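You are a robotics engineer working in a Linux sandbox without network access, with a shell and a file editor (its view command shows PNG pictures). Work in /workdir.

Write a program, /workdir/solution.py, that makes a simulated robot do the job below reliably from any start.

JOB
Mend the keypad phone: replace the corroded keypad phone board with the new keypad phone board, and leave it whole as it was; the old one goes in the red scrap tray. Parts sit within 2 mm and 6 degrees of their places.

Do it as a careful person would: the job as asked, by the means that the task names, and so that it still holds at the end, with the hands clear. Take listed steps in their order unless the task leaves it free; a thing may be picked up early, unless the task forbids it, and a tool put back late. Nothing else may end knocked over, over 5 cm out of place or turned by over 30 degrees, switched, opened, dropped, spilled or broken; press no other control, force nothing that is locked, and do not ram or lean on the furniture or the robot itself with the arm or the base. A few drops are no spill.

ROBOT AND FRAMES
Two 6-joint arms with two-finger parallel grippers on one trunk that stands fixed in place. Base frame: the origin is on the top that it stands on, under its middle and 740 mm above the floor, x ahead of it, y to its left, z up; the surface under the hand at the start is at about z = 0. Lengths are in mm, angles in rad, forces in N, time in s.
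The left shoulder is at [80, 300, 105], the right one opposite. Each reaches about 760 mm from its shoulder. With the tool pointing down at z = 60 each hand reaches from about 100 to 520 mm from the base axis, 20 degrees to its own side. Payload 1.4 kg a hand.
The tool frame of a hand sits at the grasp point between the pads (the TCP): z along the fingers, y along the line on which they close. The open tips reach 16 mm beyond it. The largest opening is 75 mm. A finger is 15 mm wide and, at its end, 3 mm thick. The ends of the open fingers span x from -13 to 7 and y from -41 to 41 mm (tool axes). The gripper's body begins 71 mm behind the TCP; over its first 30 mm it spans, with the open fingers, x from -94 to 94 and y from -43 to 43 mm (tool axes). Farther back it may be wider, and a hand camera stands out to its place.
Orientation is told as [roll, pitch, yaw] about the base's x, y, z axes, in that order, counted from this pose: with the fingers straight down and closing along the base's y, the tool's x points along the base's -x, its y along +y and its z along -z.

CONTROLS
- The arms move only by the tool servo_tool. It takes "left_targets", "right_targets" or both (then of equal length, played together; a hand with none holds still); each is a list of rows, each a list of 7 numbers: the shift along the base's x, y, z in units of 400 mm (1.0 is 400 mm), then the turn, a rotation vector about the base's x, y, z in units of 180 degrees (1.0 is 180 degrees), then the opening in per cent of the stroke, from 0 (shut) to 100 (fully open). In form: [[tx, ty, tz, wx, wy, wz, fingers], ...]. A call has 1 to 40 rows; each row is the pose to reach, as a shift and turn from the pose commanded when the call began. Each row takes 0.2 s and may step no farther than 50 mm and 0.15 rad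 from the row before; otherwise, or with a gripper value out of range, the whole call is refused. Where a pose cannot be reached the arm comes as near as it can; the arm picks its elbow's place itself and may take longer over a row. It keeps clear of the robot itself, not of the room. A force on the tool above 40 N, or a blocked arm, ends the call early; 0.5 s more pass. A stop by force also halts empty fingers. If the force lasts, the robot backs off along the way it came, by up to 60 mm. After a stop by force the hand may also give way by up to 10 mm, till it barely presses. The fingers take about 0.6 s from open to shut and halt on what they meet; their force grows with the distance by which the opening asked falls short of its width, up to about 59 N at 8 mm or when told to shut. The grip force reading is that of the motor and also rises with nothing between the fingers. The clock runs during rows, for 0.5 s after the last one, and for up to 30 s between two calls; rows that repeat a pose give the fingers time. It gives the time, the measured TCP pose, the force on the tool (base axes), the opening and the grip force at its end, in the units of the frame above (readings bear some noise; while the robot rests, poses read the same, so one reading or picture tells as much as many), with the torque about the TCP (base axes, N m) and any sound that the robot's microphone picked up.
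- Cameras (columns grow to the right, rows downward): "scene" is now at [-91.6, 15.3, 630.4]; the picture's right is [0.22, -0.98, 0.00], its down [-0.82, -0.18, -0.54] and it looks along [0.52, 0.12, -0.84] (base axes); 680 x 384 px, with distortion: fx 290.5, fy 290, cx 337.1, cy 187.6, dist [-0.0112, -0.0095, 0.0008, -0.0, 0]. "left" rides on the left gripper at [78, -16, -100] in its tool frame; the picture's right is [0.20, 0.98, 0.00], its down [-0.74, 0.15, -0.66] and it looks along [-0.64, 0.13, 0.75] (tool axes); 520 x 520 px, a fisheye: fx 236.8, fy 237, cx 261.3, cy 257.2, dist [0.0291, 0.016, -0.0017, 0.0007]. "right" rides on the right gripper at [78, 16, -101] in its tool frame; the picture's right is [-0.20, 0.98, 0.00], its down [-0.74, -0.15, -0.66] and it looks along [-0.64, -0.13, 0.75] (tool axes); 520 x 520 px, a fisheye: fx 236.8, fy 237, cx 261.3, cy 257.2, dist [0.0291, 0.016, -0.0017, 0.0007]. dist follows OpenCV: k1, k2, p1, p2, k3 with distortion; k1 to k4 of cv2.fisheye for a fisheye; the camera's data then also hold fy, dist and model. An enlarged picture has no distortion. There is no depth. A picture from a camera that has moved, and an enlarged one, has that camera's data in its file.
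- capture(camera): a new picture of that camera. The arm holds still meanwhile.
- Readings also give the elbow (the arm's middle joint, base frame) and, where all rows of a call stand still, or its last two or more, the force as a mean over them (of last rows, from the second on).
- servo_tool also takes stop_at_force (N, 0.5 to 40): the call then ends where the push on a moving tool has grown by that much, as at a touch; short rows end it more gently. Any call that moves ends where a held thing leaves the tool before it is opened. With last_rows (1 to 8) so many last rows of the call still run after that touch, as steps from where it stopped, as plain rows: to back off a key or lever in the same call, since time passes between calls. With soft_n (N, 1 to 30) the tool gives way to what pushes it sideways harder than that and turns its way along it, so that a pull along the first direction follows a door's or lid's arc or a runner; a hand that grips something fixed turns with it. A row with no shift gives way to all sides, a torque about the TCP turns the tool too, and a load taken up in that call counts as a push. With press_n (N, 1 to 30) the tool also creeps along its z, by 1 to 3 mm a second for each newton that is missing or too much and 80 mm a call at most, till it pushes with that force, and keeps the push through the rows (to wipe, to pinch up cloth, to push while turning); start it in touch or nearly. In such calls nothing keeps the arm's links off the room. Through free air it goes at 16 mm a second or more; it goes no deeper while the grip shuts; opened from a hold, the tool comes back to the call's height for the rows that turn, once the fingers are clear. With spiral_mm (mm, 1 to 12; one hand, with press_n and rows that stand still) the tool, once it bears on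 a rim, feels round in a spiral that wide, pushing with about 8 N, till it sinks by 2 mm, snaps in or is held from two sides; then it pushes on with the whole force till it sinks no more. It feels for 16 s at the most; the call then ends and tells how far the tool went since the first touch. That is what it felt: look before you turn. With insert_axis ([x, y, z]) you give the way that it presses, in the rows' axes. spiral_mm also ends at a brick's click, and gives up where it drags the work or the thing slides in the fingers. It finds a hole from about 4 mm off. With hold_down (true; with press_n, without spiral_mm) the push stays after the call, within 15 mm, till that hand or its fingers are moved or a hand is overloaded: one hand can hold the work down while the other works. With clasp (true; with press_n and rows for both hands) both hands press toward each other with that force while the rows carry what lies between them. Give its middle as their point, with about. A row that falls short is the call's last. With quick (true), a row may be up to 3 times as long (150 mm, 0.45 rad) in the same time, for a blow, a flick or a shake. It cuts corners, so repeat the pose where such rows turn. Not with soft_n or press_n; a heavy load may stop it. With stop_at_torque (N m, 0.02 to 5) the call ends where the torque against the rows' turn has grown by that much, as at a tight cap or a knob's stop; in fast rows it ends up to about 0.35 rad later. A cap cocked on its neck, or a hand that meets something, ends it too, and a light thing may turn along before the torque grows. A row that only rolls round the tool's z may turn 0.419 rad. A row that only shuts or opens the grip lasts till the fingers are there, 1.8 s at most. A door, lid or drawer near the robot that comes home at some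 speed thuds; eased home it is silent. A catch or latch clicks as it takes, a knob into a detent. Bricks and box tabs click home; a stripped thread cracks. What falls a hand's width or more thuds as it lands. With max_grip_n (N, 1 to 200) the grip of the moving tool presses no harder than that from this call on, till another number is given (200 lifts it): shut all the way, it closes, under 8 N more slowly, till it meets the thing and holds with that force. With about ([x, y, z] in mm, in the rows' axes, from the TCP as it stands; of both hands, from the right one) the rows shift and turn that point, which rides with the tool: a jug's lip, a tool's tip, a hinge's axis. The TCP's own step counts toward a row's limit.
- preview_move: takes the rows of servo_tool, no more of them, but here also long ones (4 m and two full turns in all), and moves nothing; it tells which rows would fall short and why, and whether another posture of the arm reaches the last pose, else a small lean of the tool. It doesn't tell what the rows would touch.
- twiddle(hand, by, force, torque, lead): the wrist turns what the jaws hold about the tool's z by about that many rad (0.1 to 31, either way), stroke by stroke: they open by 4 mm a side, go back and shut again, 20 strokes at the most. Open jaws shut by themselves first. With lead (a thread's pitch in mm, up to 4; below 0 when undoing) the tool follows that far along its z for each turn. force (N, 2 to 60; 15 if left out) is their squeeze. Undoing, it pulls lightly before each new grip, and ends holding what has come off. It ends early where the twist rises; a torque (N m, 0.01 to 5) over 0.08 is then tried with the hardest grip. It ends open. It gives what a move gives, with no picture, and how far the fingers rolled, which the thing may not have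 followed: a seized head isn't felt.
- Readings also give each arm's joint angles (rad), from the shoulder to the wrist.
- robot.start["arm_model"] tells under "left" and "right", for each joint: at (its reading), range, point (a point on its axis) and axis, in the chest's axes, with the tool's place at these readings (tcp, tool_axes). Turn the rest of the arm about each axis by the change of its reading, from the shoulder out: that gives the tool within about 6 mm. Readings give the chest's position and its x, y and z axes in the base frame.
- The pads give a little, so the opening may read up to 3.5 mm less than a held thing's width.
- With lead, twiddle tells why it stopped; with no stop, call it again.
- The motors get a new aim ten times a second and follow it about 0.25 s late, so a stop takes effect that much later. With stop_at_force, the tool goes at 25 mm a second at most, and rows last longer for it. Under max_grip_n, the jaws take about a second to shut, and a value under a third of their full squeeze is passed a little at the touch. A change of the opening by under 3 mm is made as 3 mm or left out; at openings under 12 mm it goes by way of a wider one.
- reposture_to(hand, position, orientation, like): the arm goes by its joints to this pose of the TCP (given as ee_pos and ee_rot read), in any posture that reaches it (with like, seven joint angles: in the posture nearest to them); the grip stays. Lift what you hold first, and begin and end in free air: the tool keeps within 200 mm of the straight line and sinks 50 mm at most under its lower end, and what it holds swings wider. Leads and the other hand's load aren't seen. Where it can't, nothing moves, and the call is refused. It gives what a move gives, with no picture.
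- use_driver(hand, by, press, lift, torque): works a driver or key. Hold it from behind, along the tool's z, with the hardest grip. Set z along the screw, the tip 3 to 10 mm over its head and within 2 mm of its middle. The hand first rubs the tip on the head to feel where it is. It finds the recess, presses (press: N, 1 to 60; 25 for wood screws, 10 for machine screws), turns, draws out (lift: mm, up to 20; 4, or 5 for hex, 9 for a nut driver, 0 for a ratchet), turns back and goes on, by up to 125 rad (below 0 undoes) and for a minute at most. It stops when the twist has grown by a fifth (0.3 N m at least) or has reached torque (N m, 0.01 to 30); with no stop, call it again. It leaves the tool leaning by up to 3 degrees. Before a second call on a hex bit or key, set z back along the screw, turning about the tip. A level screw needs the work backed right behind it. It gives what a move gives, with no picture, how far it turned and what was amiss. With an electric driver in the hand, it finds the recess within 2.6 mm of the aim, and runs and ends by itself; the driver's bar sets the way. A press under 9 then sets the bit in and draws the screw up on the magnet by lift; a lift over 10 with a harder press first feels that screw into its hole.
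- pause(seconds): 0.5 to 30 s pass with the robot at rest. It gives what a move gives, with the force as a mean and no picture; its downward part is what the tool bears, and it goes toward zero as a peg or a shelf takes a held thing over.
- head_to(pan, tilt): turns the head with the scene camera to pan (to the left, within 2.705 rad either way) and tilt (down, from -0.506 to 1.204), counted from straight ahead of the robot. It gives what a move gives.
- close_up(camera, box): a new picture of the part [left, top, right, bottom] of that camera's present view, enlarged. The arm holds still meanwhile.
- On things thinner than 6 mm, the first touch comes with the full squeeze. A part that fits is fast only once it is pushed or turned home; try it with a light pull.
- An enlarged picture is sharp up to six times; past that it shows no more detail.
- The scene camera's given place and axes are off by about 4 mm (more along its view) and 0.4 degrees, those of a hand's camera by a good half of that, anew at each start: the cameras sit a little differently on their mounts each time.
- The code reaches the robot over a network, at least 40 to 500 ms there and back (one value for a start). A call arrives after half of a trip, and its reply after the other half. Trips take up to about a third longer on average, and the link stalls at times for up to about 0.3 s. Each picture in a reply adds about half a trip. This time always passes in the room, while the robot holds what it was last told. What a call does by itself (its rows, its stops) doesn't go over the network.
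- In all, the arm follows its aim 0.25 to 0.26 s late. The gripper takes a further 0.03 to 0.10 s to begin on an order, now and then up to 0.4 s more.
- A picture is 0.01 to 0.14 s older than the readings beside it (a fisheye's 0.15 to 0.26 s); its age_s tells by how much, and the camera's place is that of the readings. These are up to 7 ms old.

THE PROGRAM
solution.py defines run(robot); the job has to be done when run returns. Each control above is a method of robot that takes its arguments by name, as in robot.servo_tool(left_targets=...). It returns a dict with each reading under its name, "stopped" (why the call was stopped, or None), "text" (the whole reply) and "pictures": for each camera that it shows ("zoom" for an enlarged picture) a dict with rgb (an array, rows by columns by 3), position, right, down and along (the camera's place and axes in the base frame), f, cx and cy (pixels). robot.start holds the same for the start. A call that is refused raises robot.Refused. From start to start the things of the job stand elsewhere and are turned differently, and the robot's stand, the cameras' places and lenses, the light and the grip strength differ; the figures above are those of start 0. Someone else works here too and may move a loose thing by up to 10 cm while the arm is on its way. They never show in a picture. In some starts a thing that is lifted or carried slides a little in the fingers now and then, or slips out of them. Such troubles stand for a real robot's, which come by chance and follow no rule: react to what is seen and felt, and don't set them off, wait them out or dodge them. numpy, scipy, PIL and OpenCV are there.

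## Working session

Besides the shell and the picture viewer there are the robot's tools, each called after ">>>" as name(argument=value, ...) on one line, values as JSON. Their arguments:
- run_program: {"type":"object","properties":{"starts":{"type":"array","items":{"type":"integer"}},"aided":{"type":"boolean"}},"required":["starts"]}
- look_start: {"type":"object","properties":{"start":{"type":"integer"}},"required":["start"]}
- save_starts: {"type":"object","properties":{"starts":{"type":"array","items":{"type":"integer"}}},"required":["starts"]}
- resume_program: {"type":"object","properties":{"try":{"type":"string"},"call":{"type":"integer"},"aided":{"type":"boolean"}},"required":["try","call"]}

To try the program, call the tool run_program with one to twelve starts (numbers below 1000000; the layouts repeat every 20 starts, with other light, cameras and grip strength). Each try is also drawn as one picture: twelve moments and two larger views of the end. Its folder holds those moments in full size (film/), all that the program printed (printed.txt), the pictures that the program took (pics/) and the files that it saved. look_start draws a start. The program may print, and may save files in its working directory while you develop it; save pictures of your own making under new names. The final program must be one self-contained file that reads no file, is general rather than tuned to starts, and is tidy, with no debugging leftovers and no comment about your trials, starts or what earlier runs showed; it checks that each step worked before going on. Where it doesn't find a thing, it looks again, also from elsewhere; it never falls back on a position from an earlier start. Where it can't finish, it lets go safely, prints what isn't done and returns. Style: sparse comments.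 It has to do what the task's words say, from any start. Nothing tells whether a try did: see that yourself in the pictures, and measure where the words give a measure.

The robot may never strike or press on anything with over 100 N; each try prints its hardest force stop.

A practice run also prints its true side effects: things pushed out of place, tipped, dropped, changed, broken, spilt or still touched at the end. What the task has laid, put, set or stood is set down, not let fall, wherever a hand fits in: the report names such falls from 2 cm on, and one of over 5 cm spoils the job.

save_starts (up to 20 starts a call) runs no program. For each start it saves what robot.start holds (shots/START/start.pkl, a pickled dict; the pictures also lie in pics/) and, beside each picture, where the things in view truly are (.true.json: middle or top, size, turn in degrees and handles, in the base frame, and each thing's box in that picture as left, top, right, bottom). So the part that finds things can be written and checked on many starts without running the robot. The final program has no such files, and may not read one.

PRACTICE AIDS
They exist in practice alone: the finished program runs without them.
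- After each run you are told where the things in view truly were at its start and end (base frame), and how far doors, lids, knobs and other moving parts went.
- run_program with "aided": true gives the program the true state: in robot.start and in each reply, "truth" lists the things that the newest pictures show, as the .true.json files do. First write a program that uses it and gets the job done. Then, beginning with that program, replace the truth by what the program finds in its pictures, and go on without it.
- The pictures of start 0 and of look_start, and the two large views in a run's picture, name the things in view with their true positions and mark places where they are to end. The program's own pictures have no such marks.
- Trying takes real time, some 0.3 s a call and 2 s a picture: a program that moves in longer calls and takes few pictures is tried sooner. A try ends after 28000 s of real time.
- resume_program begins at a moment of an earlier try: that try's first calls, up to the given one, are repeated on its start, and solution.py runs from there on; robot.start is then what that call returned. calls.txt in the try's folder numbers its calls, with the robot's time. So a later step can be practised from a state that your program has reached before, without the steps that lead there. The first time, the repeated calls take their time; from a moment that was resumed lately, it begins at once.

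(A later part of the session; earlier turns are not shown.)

```bash
cd /workdir; cat src/b_vision.py
```

```text
# ---------------------------------------------------------------- pictures

def tones_of(rgb, seen):
    """How much each pixel has of each colour of the job, with the pale mat taken as grey."""
    high = rgb.max(-1)
    pale = seen & (high - rgb.min(-1) < 0.25 * high) & (high > 50)
    grey = np.median(rgb[pale & (high >= np.median(high[pale]))], axis=0) if pale.any() else 160
    r, g, b = np.moveaxis(rgb / grey, -1, 0)
    high, low = np.maximum.reduce([r, g, b]), np.minimum.reduce([r, g, b])
    tones = dict(orange=np.minimum(r - g, 2.5 * (g - b)) / (r + 0.08) * 6 - 0.7,
                 gold=np.minimum(g - b, 1.5 * (r - b)) / (g + 0.08) * 5 - 1.0,
                 green=np.minimum(g - r, 3 * (g - b) + 0.03) / (g + 0.08) * 8 - 0.3,
                 blue=(b - np.maximum(r, g)) / (b + 0.08) * 8 - 1.3,
                 red=np.minimum(r - g, r - b - 2 * (g - b)) / (r + 0.08) * 5 - 0.8,
                 mat=np.minimum(3.2 - 20 * (high - low) / (high + 0.08), 10 * g - 4.5))
    return {name: (tone.clip(0, 1) * seen).astype(np.float32) for name, tone in tones.items()}


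class Shot:
    """A picture with its lens, and a mask of what is known to be in the way."""

    def __init__(self, picture):
        self.rgb = cv2.GaussianBlur(picture['rgb'].astype(np.float32), (0, 0), 0.7)
        self.f = float(picture['f'])
        self.centre = np.array([picture['cx'], picture['cy']], float) - 0.4
        self.fisheye = picture['dist'] if picture.get('model') == 'fisheye' else None
        self.size = np.array(self.rgb.shape[1::-1])
        self.blocked = np.zeros(self.rgb.shape[:2], np.uint8)
        fine = self.rgb[::3, 2:] - self.rgb[::3, :-2]
        self.grain = max(0.6, float(np.median(norm(fine, axis=2))))

    def project(self, points):
        if self.fisheye is None:
            return self.f * points[..., :2] / np.maximum(points[..., 2:], 1.0) + self.centre
        radius = norm(points[..., :2], axis=-1, keepdims=True) + 1e-9
        angle = np.arctan2(radius, points[..., 2:])
        angle = angle * np.polyval([*self.fisheye[::-1], 1], np.minimum(angle, 1.5) ** 2)
        return self.f * angle * points[..., :2] / radius + self.centre

    def block(self, solid, margin=1.0):
        """Marks what a convex solid, given in the camera's frame, covers."""
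        outline = cv2.convexHull(self.project(solid).clip(-5000, 5000).round().astype(np.int32))
        width = max(1, round(2 * margin * self.f / solid[:, 2].mean()))
        cv2.fillConvexPoly(self.blocked, outline, 1)
        cv2.polylines(self.blocked, [outline], True, 1, width)

    def reduced(self, tone):
        """The same view with only one colour left, so that only its outline makes edges."""
        shot = copy.copy(self)
        layer = cv2.GaussianBlur(tones_of(self.rgb, np.ones(self.blocked.shape, bool))[tone], (0, 0), 0.7)
        shot.rgb = np.dstack([60 * layer] * 3)
        return shot

    def sees(self, uv):
        inside = ((uv > 3) & (uv < self.size - 4)).all(-1)
        cell = uv.clip(0, self.size - 1).astype(int)
        return inside & (self.blocked[cell[..., 1], cell[..., 0]] == 0)

    def colours(self, uv):
        uv = uv.astype(np.float32)
        return cv2.remap(self.rgb, uv[..., 0], uv[..., 1], cv2.INTER_LINEAR,
                         borderMode=cv2.BORDER_REPLICATE)

    def edges_near(self, points, along, reach):
        """For each model point the colour steps along its normal, within reach (mm)."""
        uv = self.project(points)
        tangent = self.project(points + 0.1 * along) - uv
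        tangent /= norm(tangent, axis=1, keepdims=True) + 1e-9
        normal = tangent[:, ::-1] * (-1, 1)
        width = max(3.0, reach * self.f / np.median(points[:, 2]))
        s = np.arange(-math.ceil(width) - 1, math.ceil(width) + 1.1, 0.5)
        line = uv[:, None] + s[:, None] * normal[:, None]
        profile = sum(self.colours(line + k * tangent[:, None]) for k in (-2, -1, 0, 1, 2)) / 5
        step = norm(profile[:, 3:] - profile[:, :-3], axis=2)
        before, here, after = step[:, :-2], step[:, 1:-1], step[:, 2:]
        offset = s[2:-3] + 0.25 + 0.25 * (before - after) / np.minimum(before - 2 * here + after, -1e-6)
        peak = (here > before) & (here >= after) & (here > 1.5 * self.grain + 1.0)
        strength = peak * here / (here + 4 * self.grain + 4) * (here / (step.max(1)[:, None] + 1e-6)) ** 0.7
        best = np.argsort(-strength, axis=1)[:, :5]
        return uv, normal, np.take_along_axis(offset, best, 1), np.take_along_axis(strength, best, 1)


# A pose in the camera's frame, and the share and number of edge points that confirm it.
Fit = namedtuple('Fit', 'T share count')


def fit_shape(shot, shape, T, reach, slack=(10, 10, 10, 0.2, 0.2, 0.2), others=()):
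    """Refines a shape's pose on the picture's edges; slack is its freedom in its own axes."""
    start, slack = T, np.array(slack, float)
    for width in (reach, reach / 2, 0.6) if reach > 1.5 else (reach, 0.6):
        seen = shape.visible(inv(T)[:3, 3], others) & shot.sees(shot.project(apply(T, shape.points)))
        if seen.sum() < 20:
            return Fit(T, 0.0, 0)
        points = shape.points[seen]
        uv, normal, offset, strength = shot.edges_near(
            apply(T, points), shape.along[seen] @ T[:3, :3].T, width)
        for sigma in np.geomspace(0.7 * width, max(0.12, 0.15 * width), 7):
            q = apply(T, points)
            scale = shot.f / q[:, 2:]
            miss = (((shot.project(q) - uv) * normal).sum(1)[:, None] - offset) / scale
            blur = np.maximum(sigma, 0.7 / scale)
            score = strength * np.exp(-0.5 * (miss / blur) ** 2)
            pick = np.arange(len(q)), score.argmax(1)
            miss, score = miss[pick], score[pick]
            pull = np.c_[normal, -(normal * q[:, :2]).sum(1) / q[:, 2]] @ T[:3, :3]
            J = np.c_[pull, np.cross(points, pull)]
            weighted = J.T * score / (score + 0.15) / blur[:, 0] ** 2
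            away = inv(start) @ T
            gradient = weighted @ miss + np.r_[away[:3, 3], rotvec(away)] / slack ** 2
            T = T @ twist(-np.linalg.solve(weighted @ J + np.diag(slack ** -2), gradient))
    good = (score > 0.05) & (abs(miss) < np.maximum(0.25, 1.0 / scale[:, 0]))
    return Fit(T, good.mean(), int(good.sum()))


def search_shape(shot, shape, T, doubt, tries=40, enough=0.9, **options):
    """Fits from many starts, scattered by doubt (sideways, depth, tilt, turn), and keeps the best."""
    random, centre = np.random.default_rng(0), T
    best = fit_shape(shot, shape, T, 0.6, **options)
    middle = pose(shape.points.mean(0))
    ray = apply(T, middle[:3, 3]) / norm(apply(T, middle[:3, 3]))
    for k in range(tries):
        x = random.normal(size=6) * np.repeat(doubt, (2, 1, 2, 1)) * min(1.0, k / 4)
        start = pose(ray * x[2]) @ centre @ middle @ twist(x * (1, 1, 0, 1, 1, 1)) @ inv(middle)
        fit = fit_shape(shot, shape, start, 3.0 if k % 3 else 1.6, **options)
        fit = fit_shape(shot, shape, fit.T, 1.2, **options)
        if fit.count > best.count:
            best = fit
        if k >= 7 and best.share >= enough:
            break
        centre = best.T if k % 2 else T
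    return best


class TopView:
    """A picture redrawn as a map of one level plane, sorted into the colours of the job."""
    CELL = 2.0

    def __init__(self, shot, camera, middle, half, level):
        self.corner = np.subtract(middle, half)
        x, y = np.meshgrid(*(c + np.arange(4 * h // self.CELL) * self.CELL / 2 - self.CELL / 4
                             for c, h in zip(self.corner, half)))
        uv = shot.project(apply(inv(camera), np.stack([x, y, np.full_like(x, level)], -1)))
        self.tones = {name: cv2.resize(tone, None, fx=0.5, fy=0.5, interpolation=cv2.INTER_AREA)
                      for name, tone in tones_of(shot.colours(uv), shot.sees(uv)).items()}

    def stamp(self, rectangles, yaw, radius):
        """A kernel that averages over the rectangles, turned by yaw."""
        n = math.ceil(radius / self.CELL)
        x, y = np.meshgrid(*[np.arange(-n, n + 1) * self.CELL] * 2)
        u, v = x * math.cos(yaw) + y * math.sin(yaw), y * math.cos(yaw) - x * math.sin(yaw)
        kernel = sum((np.minimum(u - x0, x1 - u) / self.CELL + 0.5).clip(0, 1) *
                     (np.minimum(v - y0, y1 - v) / self.CELL + 0.5).clip(0, 1)
                     for x0, x1, y0, y1 in rectangles)
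        return (kernel / kernel.sum()).astype(np.float32)

    def score(self, pattern, yaw, radius):
        kernels = {}
        for tone, weight, rectangles in pattern:
            kernels[tone] = kernels.get(tone, 0) + weight * self.stamp(rectangles, yaw, radius)
        return sum(cv2.filter2D(self.tones[tone], -1, kernel, borderType=cv2.BORDER_REPLICATE)
                   for tone, kernel in kernels.items())

    def matches(self, pattern, yaws, radius, count=3):
        """The best separate places of a colour pattern, as (score, x, y, yaw)."""
        scores = np.array([self.score(pattern, yaw, radius) for yaw in yaws])
        best, found = scores.max(0), []
        for _ in range(count):
            _, score, _, cell = cv2.minMaxLoc(best)
            found.append((score, *(self.corner + self.CELL * np.array(cell)),
                          yaws[scores[:, cell[1], cell[0]].argmax()]))
            cv2.circle(best, cell, round(40 / self.CELL), -1, -1)
        return found
```

```bash
cd /workdir; cat src/c_hand.py
```

```text
# ---------------------------------------------------------------- the arm

TIP = 16.0
STIFFNESS = np.array([80, 80, 80, 10, 10, 10.0])
EVEN = np.array([1, 1, 1, 80, 80, 80])


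def camera_pose(picture):
    u, _, vt = np.linalg.svd(np.c_[picture['right'], picture['down'], picture['along']])
    return pose(picture['position'], u @ vt)


def finger_outline(opening):
    edges = []
    for side in (-1, 1):
        for a, b in (((4.5, 0, 14.34), (-4.5, 0, 14.34)), ((-6.83, 0, 12.84), (-18.08, 0, 0.34)),
                     ((5.46, 3.01, 12.84), (5.65, 5.09, 0.34)), ((5.46, 0.2, 14.34), (5.46, 2.2, 14.34))):
            edges.append([(x, side * (opening / 2 - 0.22 + y), z) for x, y, z in (a, b)])
    return Shape(edges, spacing=0.5)


def finger_solids(opening):
    corners = np.array([(x, y, 14.4) for x in (5.5, -5.5) for y in (-0.2, 2.8)] +
                       [(x, y, -40) for x in (8, -55) for y in (-0.2, 20)])
    return [(corners + (0, opening / 2, 0)) * (1, side, 1) for side in (-1, 1)]


class Hand:
    """One arm: read is where its motors say the tool is, aim is where it was last sent."""

    def __init__(self, robot, side, pair):
        self.robot, self.side, self.pair = robot, side, pair
        self.seen, self.snaps = {}, 0
        self.note(robot.start)
        self.aim, self.grip, self.adrift = self.read.copy(), 75.0, False
        self.sag, self.lean, self.parked = np.zeros(6), 0.0, True
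        self.floor, self.slope = 0.0, np.eye(3)
        self.model = robot.start['arm_model'][side]
        picture = robot.start['pictures'][side]
        self.mount = inv(self.read) @ camera_pose(picture)
        self.lens = (np.array([[picture['f'], 0, picture['cx']], [0, picture['fy'], picture['cy']], [0, 0, 1]]),
                     np.array(picture['dist'], float))

    def note(self, reply):
        def value(name):
            return reply.get(f'{self.side}_{name}')
        self.read = pose(value('ee_pos'), Rotation.from_euler('xyz', value('ee_rot')).as_matrix() @ DOWN)
        self.opening, self.joints = value('opening'), np.array(value('joint angles'))
        self.force = np.array(value('wrist_force'))
        self.snaps += 'snap' in str(reply.get('heard'))

    def play(self, poses, grips=None, **options):
        grips = grips or [self.grip] * len(poses)
        for first in range(0, len(poses), 40):
            part = list(zip(poses, grips))[first:first + 40]
            rows = [[*map(float, gap(T, self.aim) / np.repeat([400, math.pi], 3)),
                     float(np.clip(grip / 0.75, 0, 100))] for T, grip in part]
            reply = self.robot.servo_tool(**{self.side + '_targets': rows}, **options)
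            self.aim, self.grip, self.parked = *part[-1], False
            for hand in self.pair:
                hand.note(reply)
            if reply.get('stopped') or 'out of reach' in reply['text']:
                for hand in self.pair:
                    hand.lose_aim()
                raise Stop(f'the {self.side} arm was cut short ({reply.get("stopped") or "out of reach"})')

    def lose_aim(self):
        """After a stop the aim can only be guessed, until the hand is in free air again."""
        self.aim, self.adrift = self.bent(self.read, -self.force), True

    def path(self, goal, pace=25.0, start=None):
        start = self.aim if start is None else start
        step = gap(goal, start)
        n = max(1, math.ceil(norm(step[:3]) / pace), math.ceil(norm(step[3:]) / 0.1))
        return [moved(start, step * (k + 1) / n) for k in range(n)]

    def go(self, goal, pace=25.0):
        self.play(self.path(goal, pace) + [goal])

    def at_least(self, T, level):
        rise = level - apply(T, (0, 0, TIP))[2]
        return self.leaning(lifted(T, rise)) if rise > 1 else T

    def travel(self, goal, level):
        """Goes to the goal with the fingertips no lower than level on the way."""
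        if self.adrift:
            self.go(self.at_least(self.aim, level), pace=6)
            self.aim, self.sag, self.adrift = self.read, np.zeros(6), False
        up, over = (self.at_least(T, level) for T in (self.aim, goal))
        self.play(self.path(up, 12) + self.path(over, start=up) + self.path(goal, 12, over) + [goal])
        for _ in range(3):
            if max(abs(gap(goal, self.read)) * EVEN) < 15:
                return
            self.play([goal] * 4)
        self.lose_aim()
        raise Setback(f'the {self.side} hand has not arrived')

    def jaws(self, opening, rest=3, **options):
        self.play([self.aim] * rest, [opening] * rest, **options)

    def kinematics(self, joints):
        """The tool's pose (but for a fixed offset) and the Jacobian at these joint angles."""
        T, hinges = pose((0, 0, 105)), []
        for axis, point, at, now in zip(*(self.model[k] for k in ('axis', 'point', 'at')), joints):
            if norm(axis) > 0:
                axis = np.array(axis) / norm(axis)
                hinges.append((T[:3, :3] @ axis, apply(T, point)))
                R = rot(axis * (now - at))
                T = T @ pose(point - R @ point, R)
        T = T @ pose(self.model['tcp'], np.transpose(self.model['tool_axes']))
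        return T, np.array([np.r_[np.cross(axis, T[:3, 3] - point), axis] for axis, point in hinges]).T

    def reaches(self, goal, margin=0.04):
        joints = self.joints.copy()
        for _ in range(25):
            T, J = self.kinematics(joints)
            miss = gap(goal, T)
            if max(abs(miss) * EVEN) < 0.2:
                low, high = np.transpose(self.model['range'])
                return np.minimum(joints - low, high - joints)[high > low].min() > margin
            step = np.linalg.lstsq(J, miss, rcond=None)[0]
            joints += np.insert(step * min(1, 0.3 / abs(step).max()), 2, 0)
        return False

    def tool(self, z):
        """The tool over a part's middle, with its fingertips at height z."""
        return pose((0, 0, z), rot((0, -self.lean, 0)) @ DOWN) @ pose((0, 0, -TIP))

    def lean_to_reach(self, *places):
        """Takes the least lean, about the line on which the fingers close, that reaches these places."""
        for self.lean in np.radians([0, 4, 8, 12, 16, 20]):
            if all(self.reaches(T @ self.tool(80), margin=0.12) for T in places):
                return

    def leaning(self, goal, axis=None):
        """The goal, with the tool leaned outward about its tips as far as the reach needs."""
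        tips = apply(goal, (0, 0, TIP))
        across = np.cross(tips - self.model['point'][0], (0, 0, 1))
        across /= norm(across)
        axis = across if axis is None else axis * np.sign(axis @ across)
        spare = pose(4 * np.cross((0, 0, 1), across) + (0, 0, 4))
        for angle in np.radians(np.arange(0, 66, 2)):
            T = pose(tips, rot(axis * angle) @ goal[:3, :3]) @ pose((0, 0, -TIP))
            if self.reaches(spare @ T):
                return T
        return goal

    def bent(self, aim, force, point=(0, 0, TIP)):
        """The aim at which the soft joints exert this force at a point of the tool."""
        T, J = self.kinematics(self.joints)
        torque = J.T @ np.r_[force, np.cross(T[:3, :3] @ point, force)] / 1000
        return moved(aim, gap(self.kinematics(self.joints + np.insert(torque / STIFFNESS, 2, 0))[0], T))

    def shake(self, goal, size=1.0, n=14):
        """A fading swing of all joints, which takes the friction out of where they stop."""
        swing = self.kinematics(self.joints)[1] @ np.array([7, 8, 8, 10, 10, 10]) * 1e-3 * size
        return [moved(goal, swing * (1 - k / n) * (-1) ** k) for k in range(n)] + [goal]

    def settle(self, goal, within=0.5, tries=5):
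        """Brings the reading to the goal, making up for sag and friction."""
        sag = self.sag
        for k in range(tries):
            aim = moved(goal, sag)
            self.play(self.path(aim)[:-1] + self.shake(aim))
            miss = gap(goal, self.read)
            sag = ((sag + miss * (0.9 if k == 0 else 0.5)) * EVEN).clip(-12, 12) / EVEN
            if max(abs(miss) * EVEN) < within:
                self.sag = sag
                return

    def in_camera(self, T):
        return inv(self.read @ self.mount) @ T

    def shoot(self, points):
        """An enlarged picture of these points, given in the camera's frame."""
        if points[:, 2].min() < 20:
            raise Setback(f'the {self.side} camera is not over the work')
        uv = points[:, :2] / points[:, 2:]
        middle, half = (uv.max(0) + uv.min(0)) / 2, np.ptp(uv, axis=0).max() / 2

        def excess(b):
            c = cv2.fisheye.undistortPoints(np.array([[b[:2], b[2:], b[[0, 3]], b[[2, 1]]]]), *self.lens)[0]
            return np.r_[c.min(0) - middle + half, c.max(0) - middle - half]

        at = cv2.fisheye.distortPoints(middle[None, None], *self.lens)[0, 0]
        window = least_squares(excess, np.r_[at - 10, at + 10]).x.clip(0, 519)
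        shot = Shot(self.robot.close_up(camera=self.side, box=window.tolist())['pictures']['zoom'])
        for finger in finger_solids(self.opening):
            shot.block(apply(inv(self.mount), finger))
        return shot

    def calibrate(self):
        """Finds the camera's true place on the gripper from the open fingers' outline."""
        shot = self.shoot(apply(inv(self.mount), box(-12, 12, -48, 48, -4, 18)))
        shot.blocked[:] = 0
        fit = search_shape(shot, finger_outline(self.opening), inv(self.mount), (2.5, 3, 0, 0),
                           tries=80, enough=0.93, slack=(5, 5, 5, 0.002, 0.002, 0.002))
        if fit.share > 0.85:
            self.mount = inv(fit.T)
        return fit.share > 0.85
```

```bash
cd /workdir; cat src/d_things.py
```

```text
# ---------------------------------------------------------------- the things
# Phone parts are described as they sit in the clamp: x runs from the label to the lens,
# and z counts from the table, with the mat's top at MAT.

MAT, PLATE, SEAT, GUIDES = 4.0, 18.0, 22.2, 31.0


class Thing:
    """Edges and colour pattern of a thing, and the box that it fills."""

    def __init__(self, name, shape, pattern, size, bottom, top, outline=None):
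        self.name, self.shape, self.pattern, self.outline = name, shape, pattern, outline
        self.half, self.bottom, self.top = np.array(size) / 2, bottom, top

    def body(self, margin=0.0):
        x, y = self.half + margin
        return box(-x, x, -y, y, self.bottom, self.top)

    def locate(self, shot, T, rough, others):
        """The best fit about a pose in the camera's frame; rough also tries a part end for end."""
        shot = shot.reduced(self.outline) if self.outline else shot
        best = search_shape(shot, self.shape, T, (1.2, 2, 0.02, 0.015), 25, others=others)

        def rival(start, doubt, tries):
            fit = search_shape(shot, self.shape, start, doubt, tries, others=others)
            return fit if fit.count > 1.03 * best.count else best

        if best.share < (0.9 if rough else 0.85):
            best = rival(T, (4, 8, 0.06, 0.06), 150 if rough or best.share < 0.75 else 40)
        if rough and isinstance(self, Part):
            best = rival(best.T @ flat(0, 0, 0, math.pi), (2, 4, 0.04, 0.03), 50)
        return best


# Where along a part the fingers close, on what width, and with their tips at what height.
Grip = namedtuple('Grip', 'x width z')
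BY_FRAME, BY_EDGES, BY_SHIELD = Grip(0, 47, SEAT + 1.8), Grip(0, 43, SEAT - 1.6), Grip(29, 26, 23.2)


class Part(Thing):
    """A thing that is picked up; after a miss or a slip it is taken by the next of its grips."""

    def __init__(self, name, shape, pattern, size, top, force, grips):
        super().__init__(name, shape, pattern, size, SEAT, top)
        self.force, self.grips = force, cycle(grips)


def ring(x, y, rim=8):
    return [(-x - rim, -x, -y, y), (x, x + rim, -y, y),
            (-x - rim, x + rim, -y - rim, -y), (-x - rim, x + rim, y, y + rim)]


def patch(tone, x, y):
    """A rectangle of one colour that ends at its border."""
    return [(tone, 1, [(-x, x, -y, y)]), (tone, -1, ring(x, y))]


def make_clamp():
    edges = rectangle(-75, 75, -50, 50, 17.83, 8) + rectangle(-71.53, -66.52, -30.03, 30.03, PLATE)
    solids, tops = [box(-74, 74, -49, 49, MAT, 17.9)], []
    profile = [(7.03, PLATE), (7.03, GUIDES), (2.47, GUIDES), (0, 28), (0, PLATE)]
    for mirror in ((1, 1, 1), (1, -1, 1), (-1, 1, 1), (-1, -1, 1)):
        end = np.array([[(54.33 + d, y, z) for d, z in profile] for y in (10.78, 30.84)]) * mirror
        side = np.array([[(x, 23.8 + d, z) for d, z in profile] for x in (41.3, 54.36)]) * mirror
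        for a, b in (end, side):
            edges += [(a[i], b[i]) for i in range(3)] + [(a[i - 1], a[i]) for i in range(4)]
            edges.append((b[1], b[2]))
            solids.append(np.r_[a, b])
            low, high = solids[-1].min(0), solids[-1].max(0)
            tops.append((low[0], high[0], low[1], high[1]))
        edges += [(end[1, 0], end[1, 1]), (end[1, 0], end[1, 4])]
    pattern = [('orange', 1.5, tops), ('orange', -1.5, [(-75, 75, -50, 50)])]
    return Thing('phone clamp', Shape(edges, solids), pattern, (150, 100), MAT, 28.0)


def make_board(name):
    strip = (-46, -40, -12.7, 12.7)
    edges = slab(-50, 50, -21.5, 21.5, SEAT, 23.4, 2.5) + rectangle(*strip, 23.4)
    edges += slab(-23.2, -9.2, -8, 8, 23.4, 24.4, 1) + slab(18, 40, -13, 13, 23.4, 25.6, 1)
    pattern = patch('green', 50, 21.5) + [('gold', 0.3, [strip])]
    return Part(name, Shape(edges), pattern, (100, 43), 23.4, 25, [BY_EDGES, BY_SHIELD, BY_SHIELD])


def make_back():
    edges = rectangle(-54, 54, -23.5, 23.5, 32.97, 4) + circle(42, 0, 33.1, 4.46)
    edges += [((x, -7, 33.2), (x, 7, 33.2)) for x in (17.75, 28.03)]
    grips = [BY_FRAME, BY_FRAME._replace(z=SEAT + 3.1)]
    return Part('back of the phone', Shape(edges), patch('blue', 54, 23.5), (108, 47), 33.0, 55, grips)


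def make_tray():
    shape = Shape(slab(-70, 70, -45, 45, 21, 23.3, 9), spacing=2.0)
    return Thing('scrap tray', shape, patch('red', 70, 45), (140, 90), MAT, 24.0, outline='red')
```

```bash
cd /workdir; cat src/e_job.py
```

```text
# ---------------------------------------------------------------- the job

BENCH_MIDDLE, BENCH_HALF = (330, 100), (220, 460)
PARK = {'left': pose((340, 400, 110), DOWN), 'right': pose((300, -400, 150), DOWN)}
EMPTY_HEIGHT, CARRY_HEIGHT = 68.0, 49.0
# Ways to pull at the frame: the force's sideways share, and the point of the tool where it acts.
PULLS = [(0.3, (0, 12, 13)), (0.0, (-30, 0, 13)), (-0.3, (0, -12, 13))]


def levelled(T):
    return flat(*T[:3, 3], yaw_of(T))


def offset(T):
    """How far a pose is from the origin: sideways, upward, and in degrees."""
    middle = apply(T, (0, 0, SEAT))
    return norm(middle[:2]), middle[2] - SEAT, math.degrees(norm(rotvec(T)))


class Repair:
    """The left hand does the work; the right one holds the clamp and fetches what falls on its side."""

    def __init__(self, robot):
        self.robot, self.hands = robot, []
        self.hands += [Hand(robot, side, self.hands) for side in ('left', 'right')]
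        self.left, self.right = self.hands
        self.hand = self.left
        self.clamp, self.back, self.tray = make_clamp(), make_back(), make_tray()
        self.old, self.new = make_board('corroded board'), make_board('new board')
        self.mapped, self.shift = {}, np.zeros(3)
        self.held, self.grip, self.in_hand = None, None, None
        self.stack, self.braced, self.missed = self.back.top, False, False
        self.pulls = cycle(PULLS)

    # ---- moving about

    def travel_height(self):
        return self.hand.floor + (CARRY_HEIGHT if self.held else EMPTY_HEIGHT)

    def move_to(self, goal):
        sag = self.hand.sag[2]
        self.hand.travel(lifted(goal, sag), self.travel_height() + sag)
        self.check_grip()

    def hover(self, T, shift=(0, 0, 0)):
        yaw = float(np.clip(wrap(yaw_of(T)), -1.0, 1.0))
        over = flat(*T[:2, 3], self.travel_height(), yaw) @ flat(*shift[:2], 0, shift[2])
        self.move_to(self.hand.leaning(over @ self.hand.tool(0)))

    def park(self, hand):
        if not hand.parked:
            hand.travel(PARK[hand.side], 80)
            hand.parked = True

    # ---- finding things

    def overview(self):
        picture = self.robot.capture(camera='scene')['pictures']['scene']
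        low, high = np.subtract(BENCH_MIDDLE, BENCH_HALF), np.add(BENCH_MIDDLE, BENCH_HALF)
        shot, camera = Shot(picture), camera_pose(picture)
        uv = shot.project(apply(inv(camera), box(low[0], high[0], low[1], high[1], 0, 30)))
        window = np.r_[uv.min(0).clip(0, None), np.minimum(uv.max(0), shot.size - 1)]
        picture = self.robot.close_up(camera='scene', box=window.tolist())['pictures']['zoom']
        return Shot(picture), camera_pose(picture)

    def sight(self, thing, shot, camera, plane, half, levels=(0,)):
        """A thing's pose by its colours, at one of some levels over a plane, or None."""
        yaws = np.radians(np.arange(-180, 180, 5) if thing in (self.old, self.new) else np.arange(-90, 90, 5))
        twin = self.left.seen.get({self.old: self.new, self.new: self.old}.get(thing))
        best, found = 0.45, None
        for z in levels:
            view = TopView(shot, inv(plane) @ camera, (0, 0), half, z + thing.top)
            for score, x, y, yaw in view.matches(thing.pattern, yaws, norm(thing.half) + 12):
                T, score = plane @ flat(x, y, z, yaw), score - 0.003 * abs(z)
                if score > best and (twin is None or norm(twin[:2, 3] - T[:2, 3]) > 40):
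                    best, found = score, T
        return found

    def survey(self, *things):
        """Looks for things with the head's camera; tells whether all were found."""
        shot, camera = self.overview()
        found = 0
        for thing in things:
            z = MAT + 5 - thing.bottom if isinstance(thing, Part) else 0.0
            T = self.sight(thing, shot, camera, flat(*BENCH_MIDDLE, z), BENCH_HALF)
            if T is not None:
                self.mapped[thing], self.hand.seen[thing] = T, pose(self.shift) @ T
                found += 1
        return found == len(things)

    def glance(self, hand, thing, around):
        """Looks for a thing in the hand camera's wide view, around a pose."""
        shot = Shot(self.robot.capture(camera=hand.side)['pictures'][hand.side])
        if self.held and hand is self.hand:
            shot.block(apply(inv(hand.mount) @ self.in_hand, self.held.body(4)))
        T = self.sight(thing, shot, hand.read @ hand.mount, pose(around[:3, 3], hand.slope), (180, 180),
                       levels=range(-18, 31, 6))
        if T is not None:
            hand.seen[thing] = T
        return T is not None

    def measure(self, *things, hand=None, rough=False):
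        """Fits things in one enlarged picture, from where they were last seen."""
        hand = hand or self.hand
        held = self.held if hand is self.hand else None
        if held:
            self.check_grip()
            hand.seen[held] = hand.read @ self.in_hand
        bodies = {thing: apply(hand.in_camera(hand.seen[thing]), thing.body(14 if rough else 3)) for thing in things}
        shot = hand.shoot(np.vstack(list(bodies.values())))
        for thing in sorted(things, key=lambda thing: thing is not held):
            before, in_front = hand.seen[thing], []
            if thing is self.clamp:
                in_front.append(box(-53.8, 53.8, -23.3, 23.3, PLATE, self.stack))
            if held and thing is not held:
                in_front.append(apply(inv(before) @ hand.seen[held], held.body(1.5)))
            hints = hand.in_camera(before), rough, [faces_of(solid) for solid in in_front]
            fit = thing.locate(shot, *hints)
            if fit.share < 0.92 and isinstance(thing, Part) and len(things) > 1:
                fit = max(fit, thing.locate(hand.shoot(bodies[thing]), *hints), key=lambda fit: fit.share)
            T = hand.read @ hand.mount @ fit.T
            expected = not rough and max(map(abs, offset(inv(before) @ T))) < 4
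            tipped = not isinstance(thing, Part) and tilt_of(pose(axes=hand.slope.T) @ T) > 10
            if fit.share < (0.62 if expected else 0.76) or fit.count < 60 or tipped:
                raise Setback(f'the {thing.name} is not where it was')
            hand.seen[thing] = T
            if thing is held:
                self.in_hand = hand.mount @ fit.T
            if thing is self.clamp:
                hand.slope = T[:3, :3] @ rot((0, 0, -yaw_of(T)))

    def search(self, thing):
        """Looks all over the bench: from the head, then with the arm aside, then with the hand's camera."""
        hand = self.hand
        if self.survey(thing):
            return
        self.hover(PARK[hand.side])
        if self.survey(thing):
            return
        for y in (420, 240, 60, -100) if hand is self.left else (-240, -60):
            T = flat(320, y, hand.floor + MAT - thing.bottom)
            self.hover(T)
            if self.glance(hand, thing, T):
                return
        raise Trouble(f'the {thing.name} is nowhere to be seen')

    def find(self, thing):
        """Brings the hand over a thing, wherever it has got to, and measures it."""
        hand = self.hand
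        shifts = [(0, 0, 0), (0, 0, 0), (15, 20, 0.3), (15, -20, -0.3), (-20, 0, 0)]
        aside = (70 if hand is self.left else -70) if self.held else 0
        lost = thing not in hand.seen
        for attempt, shift in enumerate(2 * shifts):
            if lost or attempt == len(shifts):
                self.search(thing)
            before = hand.seen[thing]
            self.hover(before, np.add(shift, (0, aside, 0)))
            lost = not self.glance(hand, thing, before)
            if not lost and norm(hand.seen[thing][:2, 3] - before[:2, 3]) < 35:
                try:
                    return self.measure(thing, rough=True)
                except Setback:
                    self.check_grip()
        raise Trouble(f'the {thing.name} cannot be made out')

    def find_clamp(self):
        """Also takes from the clamp the table's height, and how far the head's camera is off."""
        self.find(self.clamp)
        clamp = self.left.seen[self.clamp]
        self.left.floor = clamp[2, 3]
        shift = clamp[:3, 3] - self.mapped.get(self.clamp, pose())[:3, 3]
        if norm(shift) < 35 and not self.shift.any():
            self.shift = shift
            for thing in self.mapped.keys() - {self.clamp}:
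                self.left.seen[thing] = pose(shift) @ self.mapped[thing]
        if not self.held:
            self.left.lean_to_reach(clamp)

    def free_spot(self):
        """A clear place on the mat, near the clamp but off the ways that the boards take."""
        hand, seen = self.hand, self.left.seen
        view = TopView(*self.overview(), BENCH_MIDDLE, BENCH_HALF, MAT)
        clamp, options = seen[self.clamp], []
        free = cv2.medianBlur((view.tones['mat'] > 0.5).astype(np.uint8), 5)
        off_way = np.ones_like(free)

        def cells(points):
            return ((points[:, :2] - self.shift[:2] - view.corner) / view.CELL).astype(np.int32)

        for thing in seen.keys() - {self.held}:
            cv2.fillConvexPoly(free, cv2.convexHull(cells(apply(seen[thing], thing.body()))), 0)
            cv2.polylines(off_way, [cells(np.array([clamp[:3, 3], seen[thing][:3, 3]]))], False, 0)
        room = cv2.distanceTransform(np.pad(free, 1), cv2.DIST_L2, 5)[1:-1, 1:-1] * view.CELL
        off_way = cv2.distanceTransform(off_way, cv2.DIST_L2, 5) * view.CELL
        for yaw in (-0.6, -0.3, 0.0, 0.3, 0.6):
            footprint = view.stamp([(-54, 54, -24, 24), (-15, 35, -40, 40)], yaw, 70) > 0
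            clearance = cv2.erode(room, footprint.astype(np.uint8))
            for j, i in np.argwhere(clearance[::4, ::4] > 10) * 4:
                place = view.corner + view.CELL * np.array([i, j]) + self.shift[:2]
                merit = 10 * min(clearance[j, i], 32) + 3 * min(off_way[j, i], 110) - 30 * abs(yaw)
                options.append((norm(place - clamp[:2, 3]) - merit, *place, yaw))
        for _, x, y, yaw in sorted(options):
            T = pose((x, y, hand.floor), hand.slope @ rot((0, 0, yaw)))
            if (norm(T[:2, 3] - hand.model['point'][0][:2]) > 200
                    and hand.reaches(T @ hand.tool(EMPTY_HEIGHT), 0.1)):
                return lifted(T, MAT - SEAT)
        raise Trouble('there is no room on the mat')

    def place_of(self, part):
        """A part's pose relative to its place in the clamp, as last seen."""
        return inv(self.left.seen[self.clamp]) @ self.left.seen[part]

    def is_home(self, part, slack=1.0):
        aside, above, degrees = offset(self.place_of(part))
        return max(aside, abs(above), degrees / 1.5) < slack

    def lies_home(self, part, slack):
        """Looks whether a part lies in its place; a doubtful look is repeated from higher up."""
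        for again in (False, True):
            if again:
                self.raise_by(8)
            self.left.seen[part] = self.left.seen[self.clamp]
            with suppress(Setback):
                self.measure(self.clamp, part)
                if self.is_home(part, slack):
                    return True
        return False

    def back_in_clamp(self):
        elsewhere = self.back in self.left.seen and norm(self.place_of(self.back)[:2, 3]) > 20
        return not self.held and not elsewhere and self.lies_home(self.back, slack=3.5)

    # ---- picking up and setting down

    def check_grip(self):
        hand = self.hand
        if self.held and abs(hand.opening - self.grip.width + 0.5) > 4:
            part, self.held = self.held, None
            hand.seen[part] = levelled(hand.read @ self.in_hand)
            hand.seen[part][2, 3] = hand.floor + MAT + 6 - SEAT
            raise Setback(f'the {part.name} slipped out of the fingers')

    def grasp(self, part, grip, *nearby):
        hand, along = self.hand, pose((grip.x, 0, 0))
        hand.grip = grip.width + 9
        for z, within in ((part.top + 14, 1.5), (part.top + 4, 0.8), *[(grip.z, 0.5)] * 3):
            hand.settle(hand.seen[part] @ along @ hand.tool(z), within)
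            if apply(inv(hand.seen[part]) @ hand.read, (0, 0, TIP))[2] > max(z + 3, part.top - 3):
                raise Setback(f'the fingers find no room beside the {part.name}')
            self.measure(part, *nearby)
            miss = gap(hand.seen[part] @ along @ hand.tool(grip.z), hand.read)
            if abs(miss[2]) < 0.6 and max(abs(miss) * EVEN) < 1.5:
                break
        hand.jaws(0, rest=8, max_grip_n=part.force)
        self.held, self.grip, self.in_hand = part, grip, inv(hand.read) @ hand.seen[part]
        self.check_grip()

    def raise_by(self, height, pace=3):
        self.hand.go(lifted(self.hand.aim, height), pace)
        self.check_grip()

    def way_out(self, part):
        """The direction away from the clamp for a part that lies on the mat against it; else zero."""
        points = apply(self.place_of(part), part.shape.points)
        xy, half = points[:, :2], self.clamp.half
        outward = xy.mean(0) - xy.mean(0).clip(-half, half)
        if outward.any() and (abs(xy) - half).max(1).min() < 10 and points[:, 2].min() < part.top - SEAT + 9:
            return self.left.seen[self.clamp][:3, :2] @ outward / norm(outward)
        return np.zeros(3)

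    def drag(self, part, shift):
        """Slides a part over the mat under the fingertips."""
        hand = self.hand
        top = flat(*apply(hand.seen[part], (0, 0, part.top)), yaw_of(hand.seen[part]))
        goal = hand.leaning(top @ hand.tool(0))
        hand.grip = 12
        hand.settle(lifted(goal, 6), 1.5)
        touch = moved(hand.aim, gap(goal, hand.read))
        there = pose(shift) @ touch
        for aim in (hand.bent(touch, (0, 0, -12)), hand.bent(there, (0, 0, -12)), lifted(there, 20)):
            hand.go(aim, pace=3)

    def take(self, part):
        """Lifts a part that has just been found. One that has fallen against the clamp is first slid clear."""
        hand, away = self.hand, self.way_out(part)
        if self.missed and away.any():
            self.missed = False
            self.drag(part, 35 * away)
            self.find(part)
        self.missed, grip = True, next(part.grips)
        seat = [] if part is self.old else [hand.seen[self.clamp]]
        hand.lean_to_reach(hand.seen[part] @ pose((grip.x, 0, 0)), *seat)
        self.grasp(part, grip)
        if away.any():
            hand.go(pose(15 * away + (0, 0, 1)) @ hand.aim, pace=3)
        self.raise_by(16)
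        self.measure(part)
        self.missed = False

    def fetch(self, part):
        """Makes sure that the hand holds the part, and knows how."""
        if self.held is part:
            self.measure(part)
        else:
            self.find(part)
            self.take(part)

    def release(self, room=9):
        hand, part, self.held = self.hand, self.held, None
        hand.seen[part] = hand.read @ self.in_hand
        hand.jaws(self.grip.width + room, rest=5)
        hand.go(hand.aim @ pose((0, 0, -28)), pace=5)

    def set_down(self, goal, room=9):
        """Lowers the held part toward a pose of the tool until it bears, and lets it go."""
        hand = self.hand
        hand.settle(lifted(goal, 14), 2.0)
        lag = hand.read[2, 3] - hand.aim[2, 3]
        for _ in range(10):
            self.raise_by(-4, pace=2)
            if hand.read[2, 3] - hand.aim[2, 3] > lag + 5:
                break
        self.release(room)

    def lay_aside(self, part):
        self.fetch(part)
        spot = self.free_spot()
        self.move_to(lifted(spot @ inv(self.in_hand), 30))
        self.measure(part)
        self.set_down(spot @ inv(self.in_hand))
        self.measure(part)

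    # ---- putting parts into the clamp

    def over_place(self, height, sideways=0.0):
        """The tool's pose that holds the part at this height over its place."""
        return self.left.seen[self.clamp] @ flat(0, sideways, height) @ inv(self.in_hand)

    def carry_to_clamp(self):
        self.move_to(self.over_place(CARRY_HEIGHT - SEAT))
        self.measure(self.clamp, self.held)

    def line_up(self, height, within):
        for _ in range(4):
            self.left.settle(self.over_place(height), within)
            self.measure(self.clamp, self.held)
            aside, above, degrees = offset(flat(0, 0, -height) @ self.place_of(self.held))
            if max(aside, abs(above) / 2, degrees) < within:
                return

    def press(self, touch, force, wiggle=0.0):
        """Presses straight down from a pose that just touches, and eases off again."""
        hand = self.left
        firm = hand.bent(touch, (0, 0, -force))
        with suppress(Stop):
            hand.play(hand.path(firm, 8) + (hand.shake(firm, wiggle, 6) if wiggle else [firm]))
        hand.go(touch, pace=10)

    def seat_back(self):
        """Lets the guides lead the held back into its place, and presses it home."""
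        hand = self.left
        self.line_up(19, 1.5)
        self.line_up(12.5, 1.0)
        touch = moved(hand.aim, gap(self.over_place(-2), hand.read))
        firm = hand.bent(touch, (0, 0, -6))
        hand.play(hand.path(touch, 1.5) + hand.shake(touch, 1, 6) + hand.path(firm, 3, touch) + hand.shake(firm))
        self.measure(self.clamp, self.back)
        if not self.is_home(self.back, slack=4.5):
            raise Setback('the back has not gone between the guides')
        self.press(touch, 28)
        self.stack = self.back.top

    # ---- opening the phone

    def brace_pose(self, y, z):
        """The right tool slanting in from the side, with its tips at (y, z) over the clamp's plate."""
        clamp = self.right.seen[self.clamp]
        tips = apply(clamp, (-24, y, z))
        away = tips - self.right.model['point'][0]
        askew = wrap(math.atan2(away[1], away[0]) - math.pi / 2 - yaw_of(clamp))
        swivel = np.clip(min(-0.3, 0.3 * askew), askew - 0.26, askew + 1.0)
        axes = clamp[:3, :3] @ rot((0, 0, swivel)) @ rot((math.pi / 4, 0, 0)) @ DOWN
        return pose(tips, axes) @ pose((0, 0, -TIP))

    def brace(self):
        """Holds the clamp down with the right fingertips, since the clips are stronger than its weight."""
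        hand = self.right
        self.unbrace()
        self.park(self.left)
        hand.seen[self.clamp] = levelled(self.left.seen[self.clamp])
        hand.seen[self.clamp][2, 3] = 0
        hand.grip = 75
        hand.travel(self.brace_pose(-40, 90), 90)
        if not self.glance(hand, self.clamp, hand.seen[self.clamp]):
            raise Setback('the right hand does not see the clamp')
        self.measure(self.clamp, hand=hand, rough=True)
        hand.grip = 0
        for y, z, within in ((-42, 45, 2.0), (-33, 24, 1.0)):
            hand.settle(self.brace_pose(y, z), within)
            self.measure(self.clamp, hand=hand)
        touch = moved(hand.aim, gap(self.brace_pose(-31.5, PLATE), hand.read))
        self.braced = True
        hand.play(hand.path(touch, 2) + hand.shake(touch, 0.5, 8))
        hand.go(hand.bent(touch, (0, 0, -11)), pace=4)
        if hand.force[2] < 5:
            raise Setback('the right hand does not bear on the clamp')

    def unbrace(self):
        if self.braced:
            self.right.go(self.brace_pose(-33, PLATE + 4), pace=5)
            self.right.go(self.brace_pose(-44, 34), pace=5)
            self.braced = False
        if self.hand is self.left:
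            self.park(self.right)

    def pull(self):
        """Pulls harder and harder, off the middle, so as to peel the frame from the shell."""
        hand, start, level = self.left, self.left.aim, self.left.read[2, 3]
        sideways, point = next(self.pulls)
        direction = hand.seen[self.clamp][:3, :3] @ (0, sideways, 1)
        for force in range(5, 31):
            hand.go(hand.bent(start, force * direction, point))
            self.check_grip()
            if hand.read[2, 3] > level + 11:
                return
        raise Setback('the frame does not let go')

    def board_shows(self):
        """Whether a board lies open in the clamp, judged past the side of the held back."""
        hand = self.left
        self.stack = self.old.top
        self.move_to(self.over_place(CARRY_HEIGHT - SEAT, sideways=45))
        self.measure(self.clamp, self.back)
        T = hand.in_camera(hand.seen[self.clamp])
        shot = hand.shoot(apply(T, self.clamp.body()))
        tones = TopView(shot, inv(T), (-26, -8), (60, 50), self.old.top).tones
        return (tones['green'] + tones['gold'])[20:30, 21:39].mean() > 0.3

    def open_phone(self):
        """Pulls frame, battery and cover off as one. If the shell comes along, it is pressed back first."""
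        self.find_clamp()
        if self.back_in_clamp():
            self.brace()
            self.hover(self.left.seen[self.clamp])
            self.measure(self.clamp, self.back)
            self.grasp(self.back, BY_FRAME, self.clamp)
            self.pull()
        else:
            self.fetch(self.back)
        opened = self.board_shows()
        self.unbrace()
        if not opened:
            self.carry_to_clamp()
            self.seat_back()
            self.release()
            raise Setback('the shell came out of the clamp with the frame')

    # ---- the boards

    def old_board_in_tray(self):
        seen, board = self.hand.seen, self.old
        self.measure(self.tray, board)
        corners = apply(inv(seen[self.tray]) @ seen[board], board.body())
        return (abs(corners[:, :2]) < self.tray.half).all() and corners[:, 2].mean() < 20

    def lay_in_tray(self):
        hand, board = self.hand, self.old
        self.find(self.tray)
        for height in (38, 26):
            tray = hand.seen[self.tray]
            goal = hand.leaning(tray @ flat(0, 0, 8 + height - SEAT) @ inv(self.in_hand), tray[:3, 0])
            if height > 30:
                hand.settle(goal, 2.5)
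                self.measure(self.tray, board)
        lean = math.acos(min(1, (goal @ self.in_hand)[:3, 2] @ tray[:3, 2]))
        self.set_down(lifted(goal, 2 - height + board.half[1] * math.sin(lean)), room=7)
        hand.seen[board] = hand.seen[self.tray] @ flat(0, 0, 8 - SEAT)
        if not self.old_board_in_tray():
            raise Setback('the corroded board is not inside the tray')

    def pass_to_right(self):
        left, right = self.hands
        self.park(left)
        self.hand, right.seen, right.slope = right, dict(left.seen), np.eye(3)
        self.find(self.old)
        right.floor = left.floor + (right.seen[self.old] - left.seen[self.old])[2, 3]

    def pass_to_left(self):
        if self.hand is self.right:
            self.park(self.right)
            self.hand, self.left.seen[self.old] = self.left, self.right.seen[self.old]

    def scrap_old_board(self):
        board, seen = self.old, self.left.seen
        seen.setdefault(board, seen[self.clamp])
        if not self.held:
            self.pass_to_left()
            self.find(board)
            if norm(seen[board][:2, 3] - seen.get(self.tray, pose())[:2, 3]) < 50 and self.old_board_in_tray():
                return
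            for hand in self.hands:
                hand.lean_to_reach(seen[board] @ pose((BY_SHIELD.x, 0, 0)))
            if self.right.lean < self.left.lean and not self.is_home(board, slack=20):
                self.pass_to_right()
            self.take(board)
        self.lay_in_tray()
        self.pass_to_left()

    def work_onto_pins(self):
        """Rests the board lightly on the pins and shifts it until they enter its holes."""
        hand = self.left
        aim = moved(hand.aim, gap(self.over_place(-2), hand.read))
        for _ in range(8):
            hand.play(hand.path(aim, 1.0) + hand.shake(aim))
            self.measure(self.clamp, self.new)
            if offset(self.place_of(self.new))[1] < 1.4:
                return
            aim = moved(aim, gap(self.over_place(0), hand.read) * (0.7, 0.7, 0, 0.5, 0.5, 0.5) - (0, 0, 0.3, 0, 0, 0))
        raise Setback('the pins do not enter the new board')

    def fit_new_board(self):
        self.fetch(self.new)
        self.find_clamp()
        self.carry_to_clamp()
        self.line_up(14, 1.5)
        self.line_up(6, 0.9)
        self.work_onto_pins()
        self.release()
        if not self.lies_home(self.new, slack=1.7):
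            raise Setback('the new board is not on its pins')

    # ---- closing the phone

    def press_cover(self, force, wiggle):
        hand = self.left
        hand.grip = 0
        hand.settle(hand.seen[self.clamp] @ hand.tool(self.back.top + 6), 1.5)
        hand.go(lifted(hand.aim, -7), pace=2)
        self.press(hand.aim, force, wiggle)
        self.raise_by(22, pace=5)
        hand.jaws(60)
        self.measure(self.clamp, self.back)

    def close_phone(self):
        """Presses until the back is home and a further press brings no more snap."""
        hand = self.left
        if not self.back_in_clamp():
            self.fetch(self.back)
            self.find_clamp()
            self.carry_to_clamp()
            hand.snaps = 0
            self.seat_back()
            self.release()
        for force, wiggle in ((30, 0), (33, 1), (35, 1)):
            before = hand.snaps
            self.press_cover(force, wiggle)
            if self.is_home(self.back) and hand.snaps == before > 0:
                return
        if not self.is_home(self.back):
            raise Setback('the back has not snapped home')

    # ---- the whole

    def clear_hand(self):
        """Raises the working hand; it keeps what it holds, unless that is in its seat."""
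        hand = self.hand
        if self.held is self.back:
            hand.seen[self.back] = hand.read @ self.in_hand
            if self.is_home(self.back, slack=6):
                hand.go(hand.read, pace=5)
                self.stack = self.back.top
                self.release()
        if not self.held:
            hand.jaws(max(hand.opening, 30))
        hand.go(hand.at_least(hand.aim, self.travel_height()), pace=6)

    def try_each(self, *steps):
        for step in steps:
            with suppress(Trouble, self.robot.Refused):
                step()

    def recover(self):
        self.try_each(self.check_grip, self.clear_hand, self.unbrace)

    def attempt(self, step, tries=12):
        for remaining in reversed(range(tries)):
            try:
                return step()
            except (Setback, self.robot.Refused) as setback:
                if not remaining:
                    raise Trouble(setback)
                print(f'{setback}; trying again')
                self.recover()

    def prepare(self):
        for hand in self.hands:
            for _ in range(3):
                if hand.calibrate():
                    break
                hand.go(moved(hand.aim, np.array([-40.0, 20, 0, 0, 0, 0])))
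        self.survey(self.clamp, self.new, self.tray)

    def withdraw(self):
        self.recover()
        self.try_each(lambda: self.held and self.lay_aside(self.held), lambda: self.park(self.hand))

    def run(self):
        steps = [('find the things', self.prepare),
                 ('open the phone', self.open_phone),
                 ('lay its back aside', lambda: self.lay_aside(self.back)),
                 ('scrap the corroded board', self.scrap_old_board),
                 ('fit the new board', self.fit_new_board),
                 ('close the phone', self.close_phone)]
        try:
            while steps:
                self.attempt(steps[0][1])
                del steps[0]
            print('The phone is mended.')
        except Exception as trouble:
            print(f'Stopped, as {trouble}. Not done: {", ".join(name for name, _ in steps)}.')
        self.withdraw()


def run(robot):
    Repair(robot).run()
```

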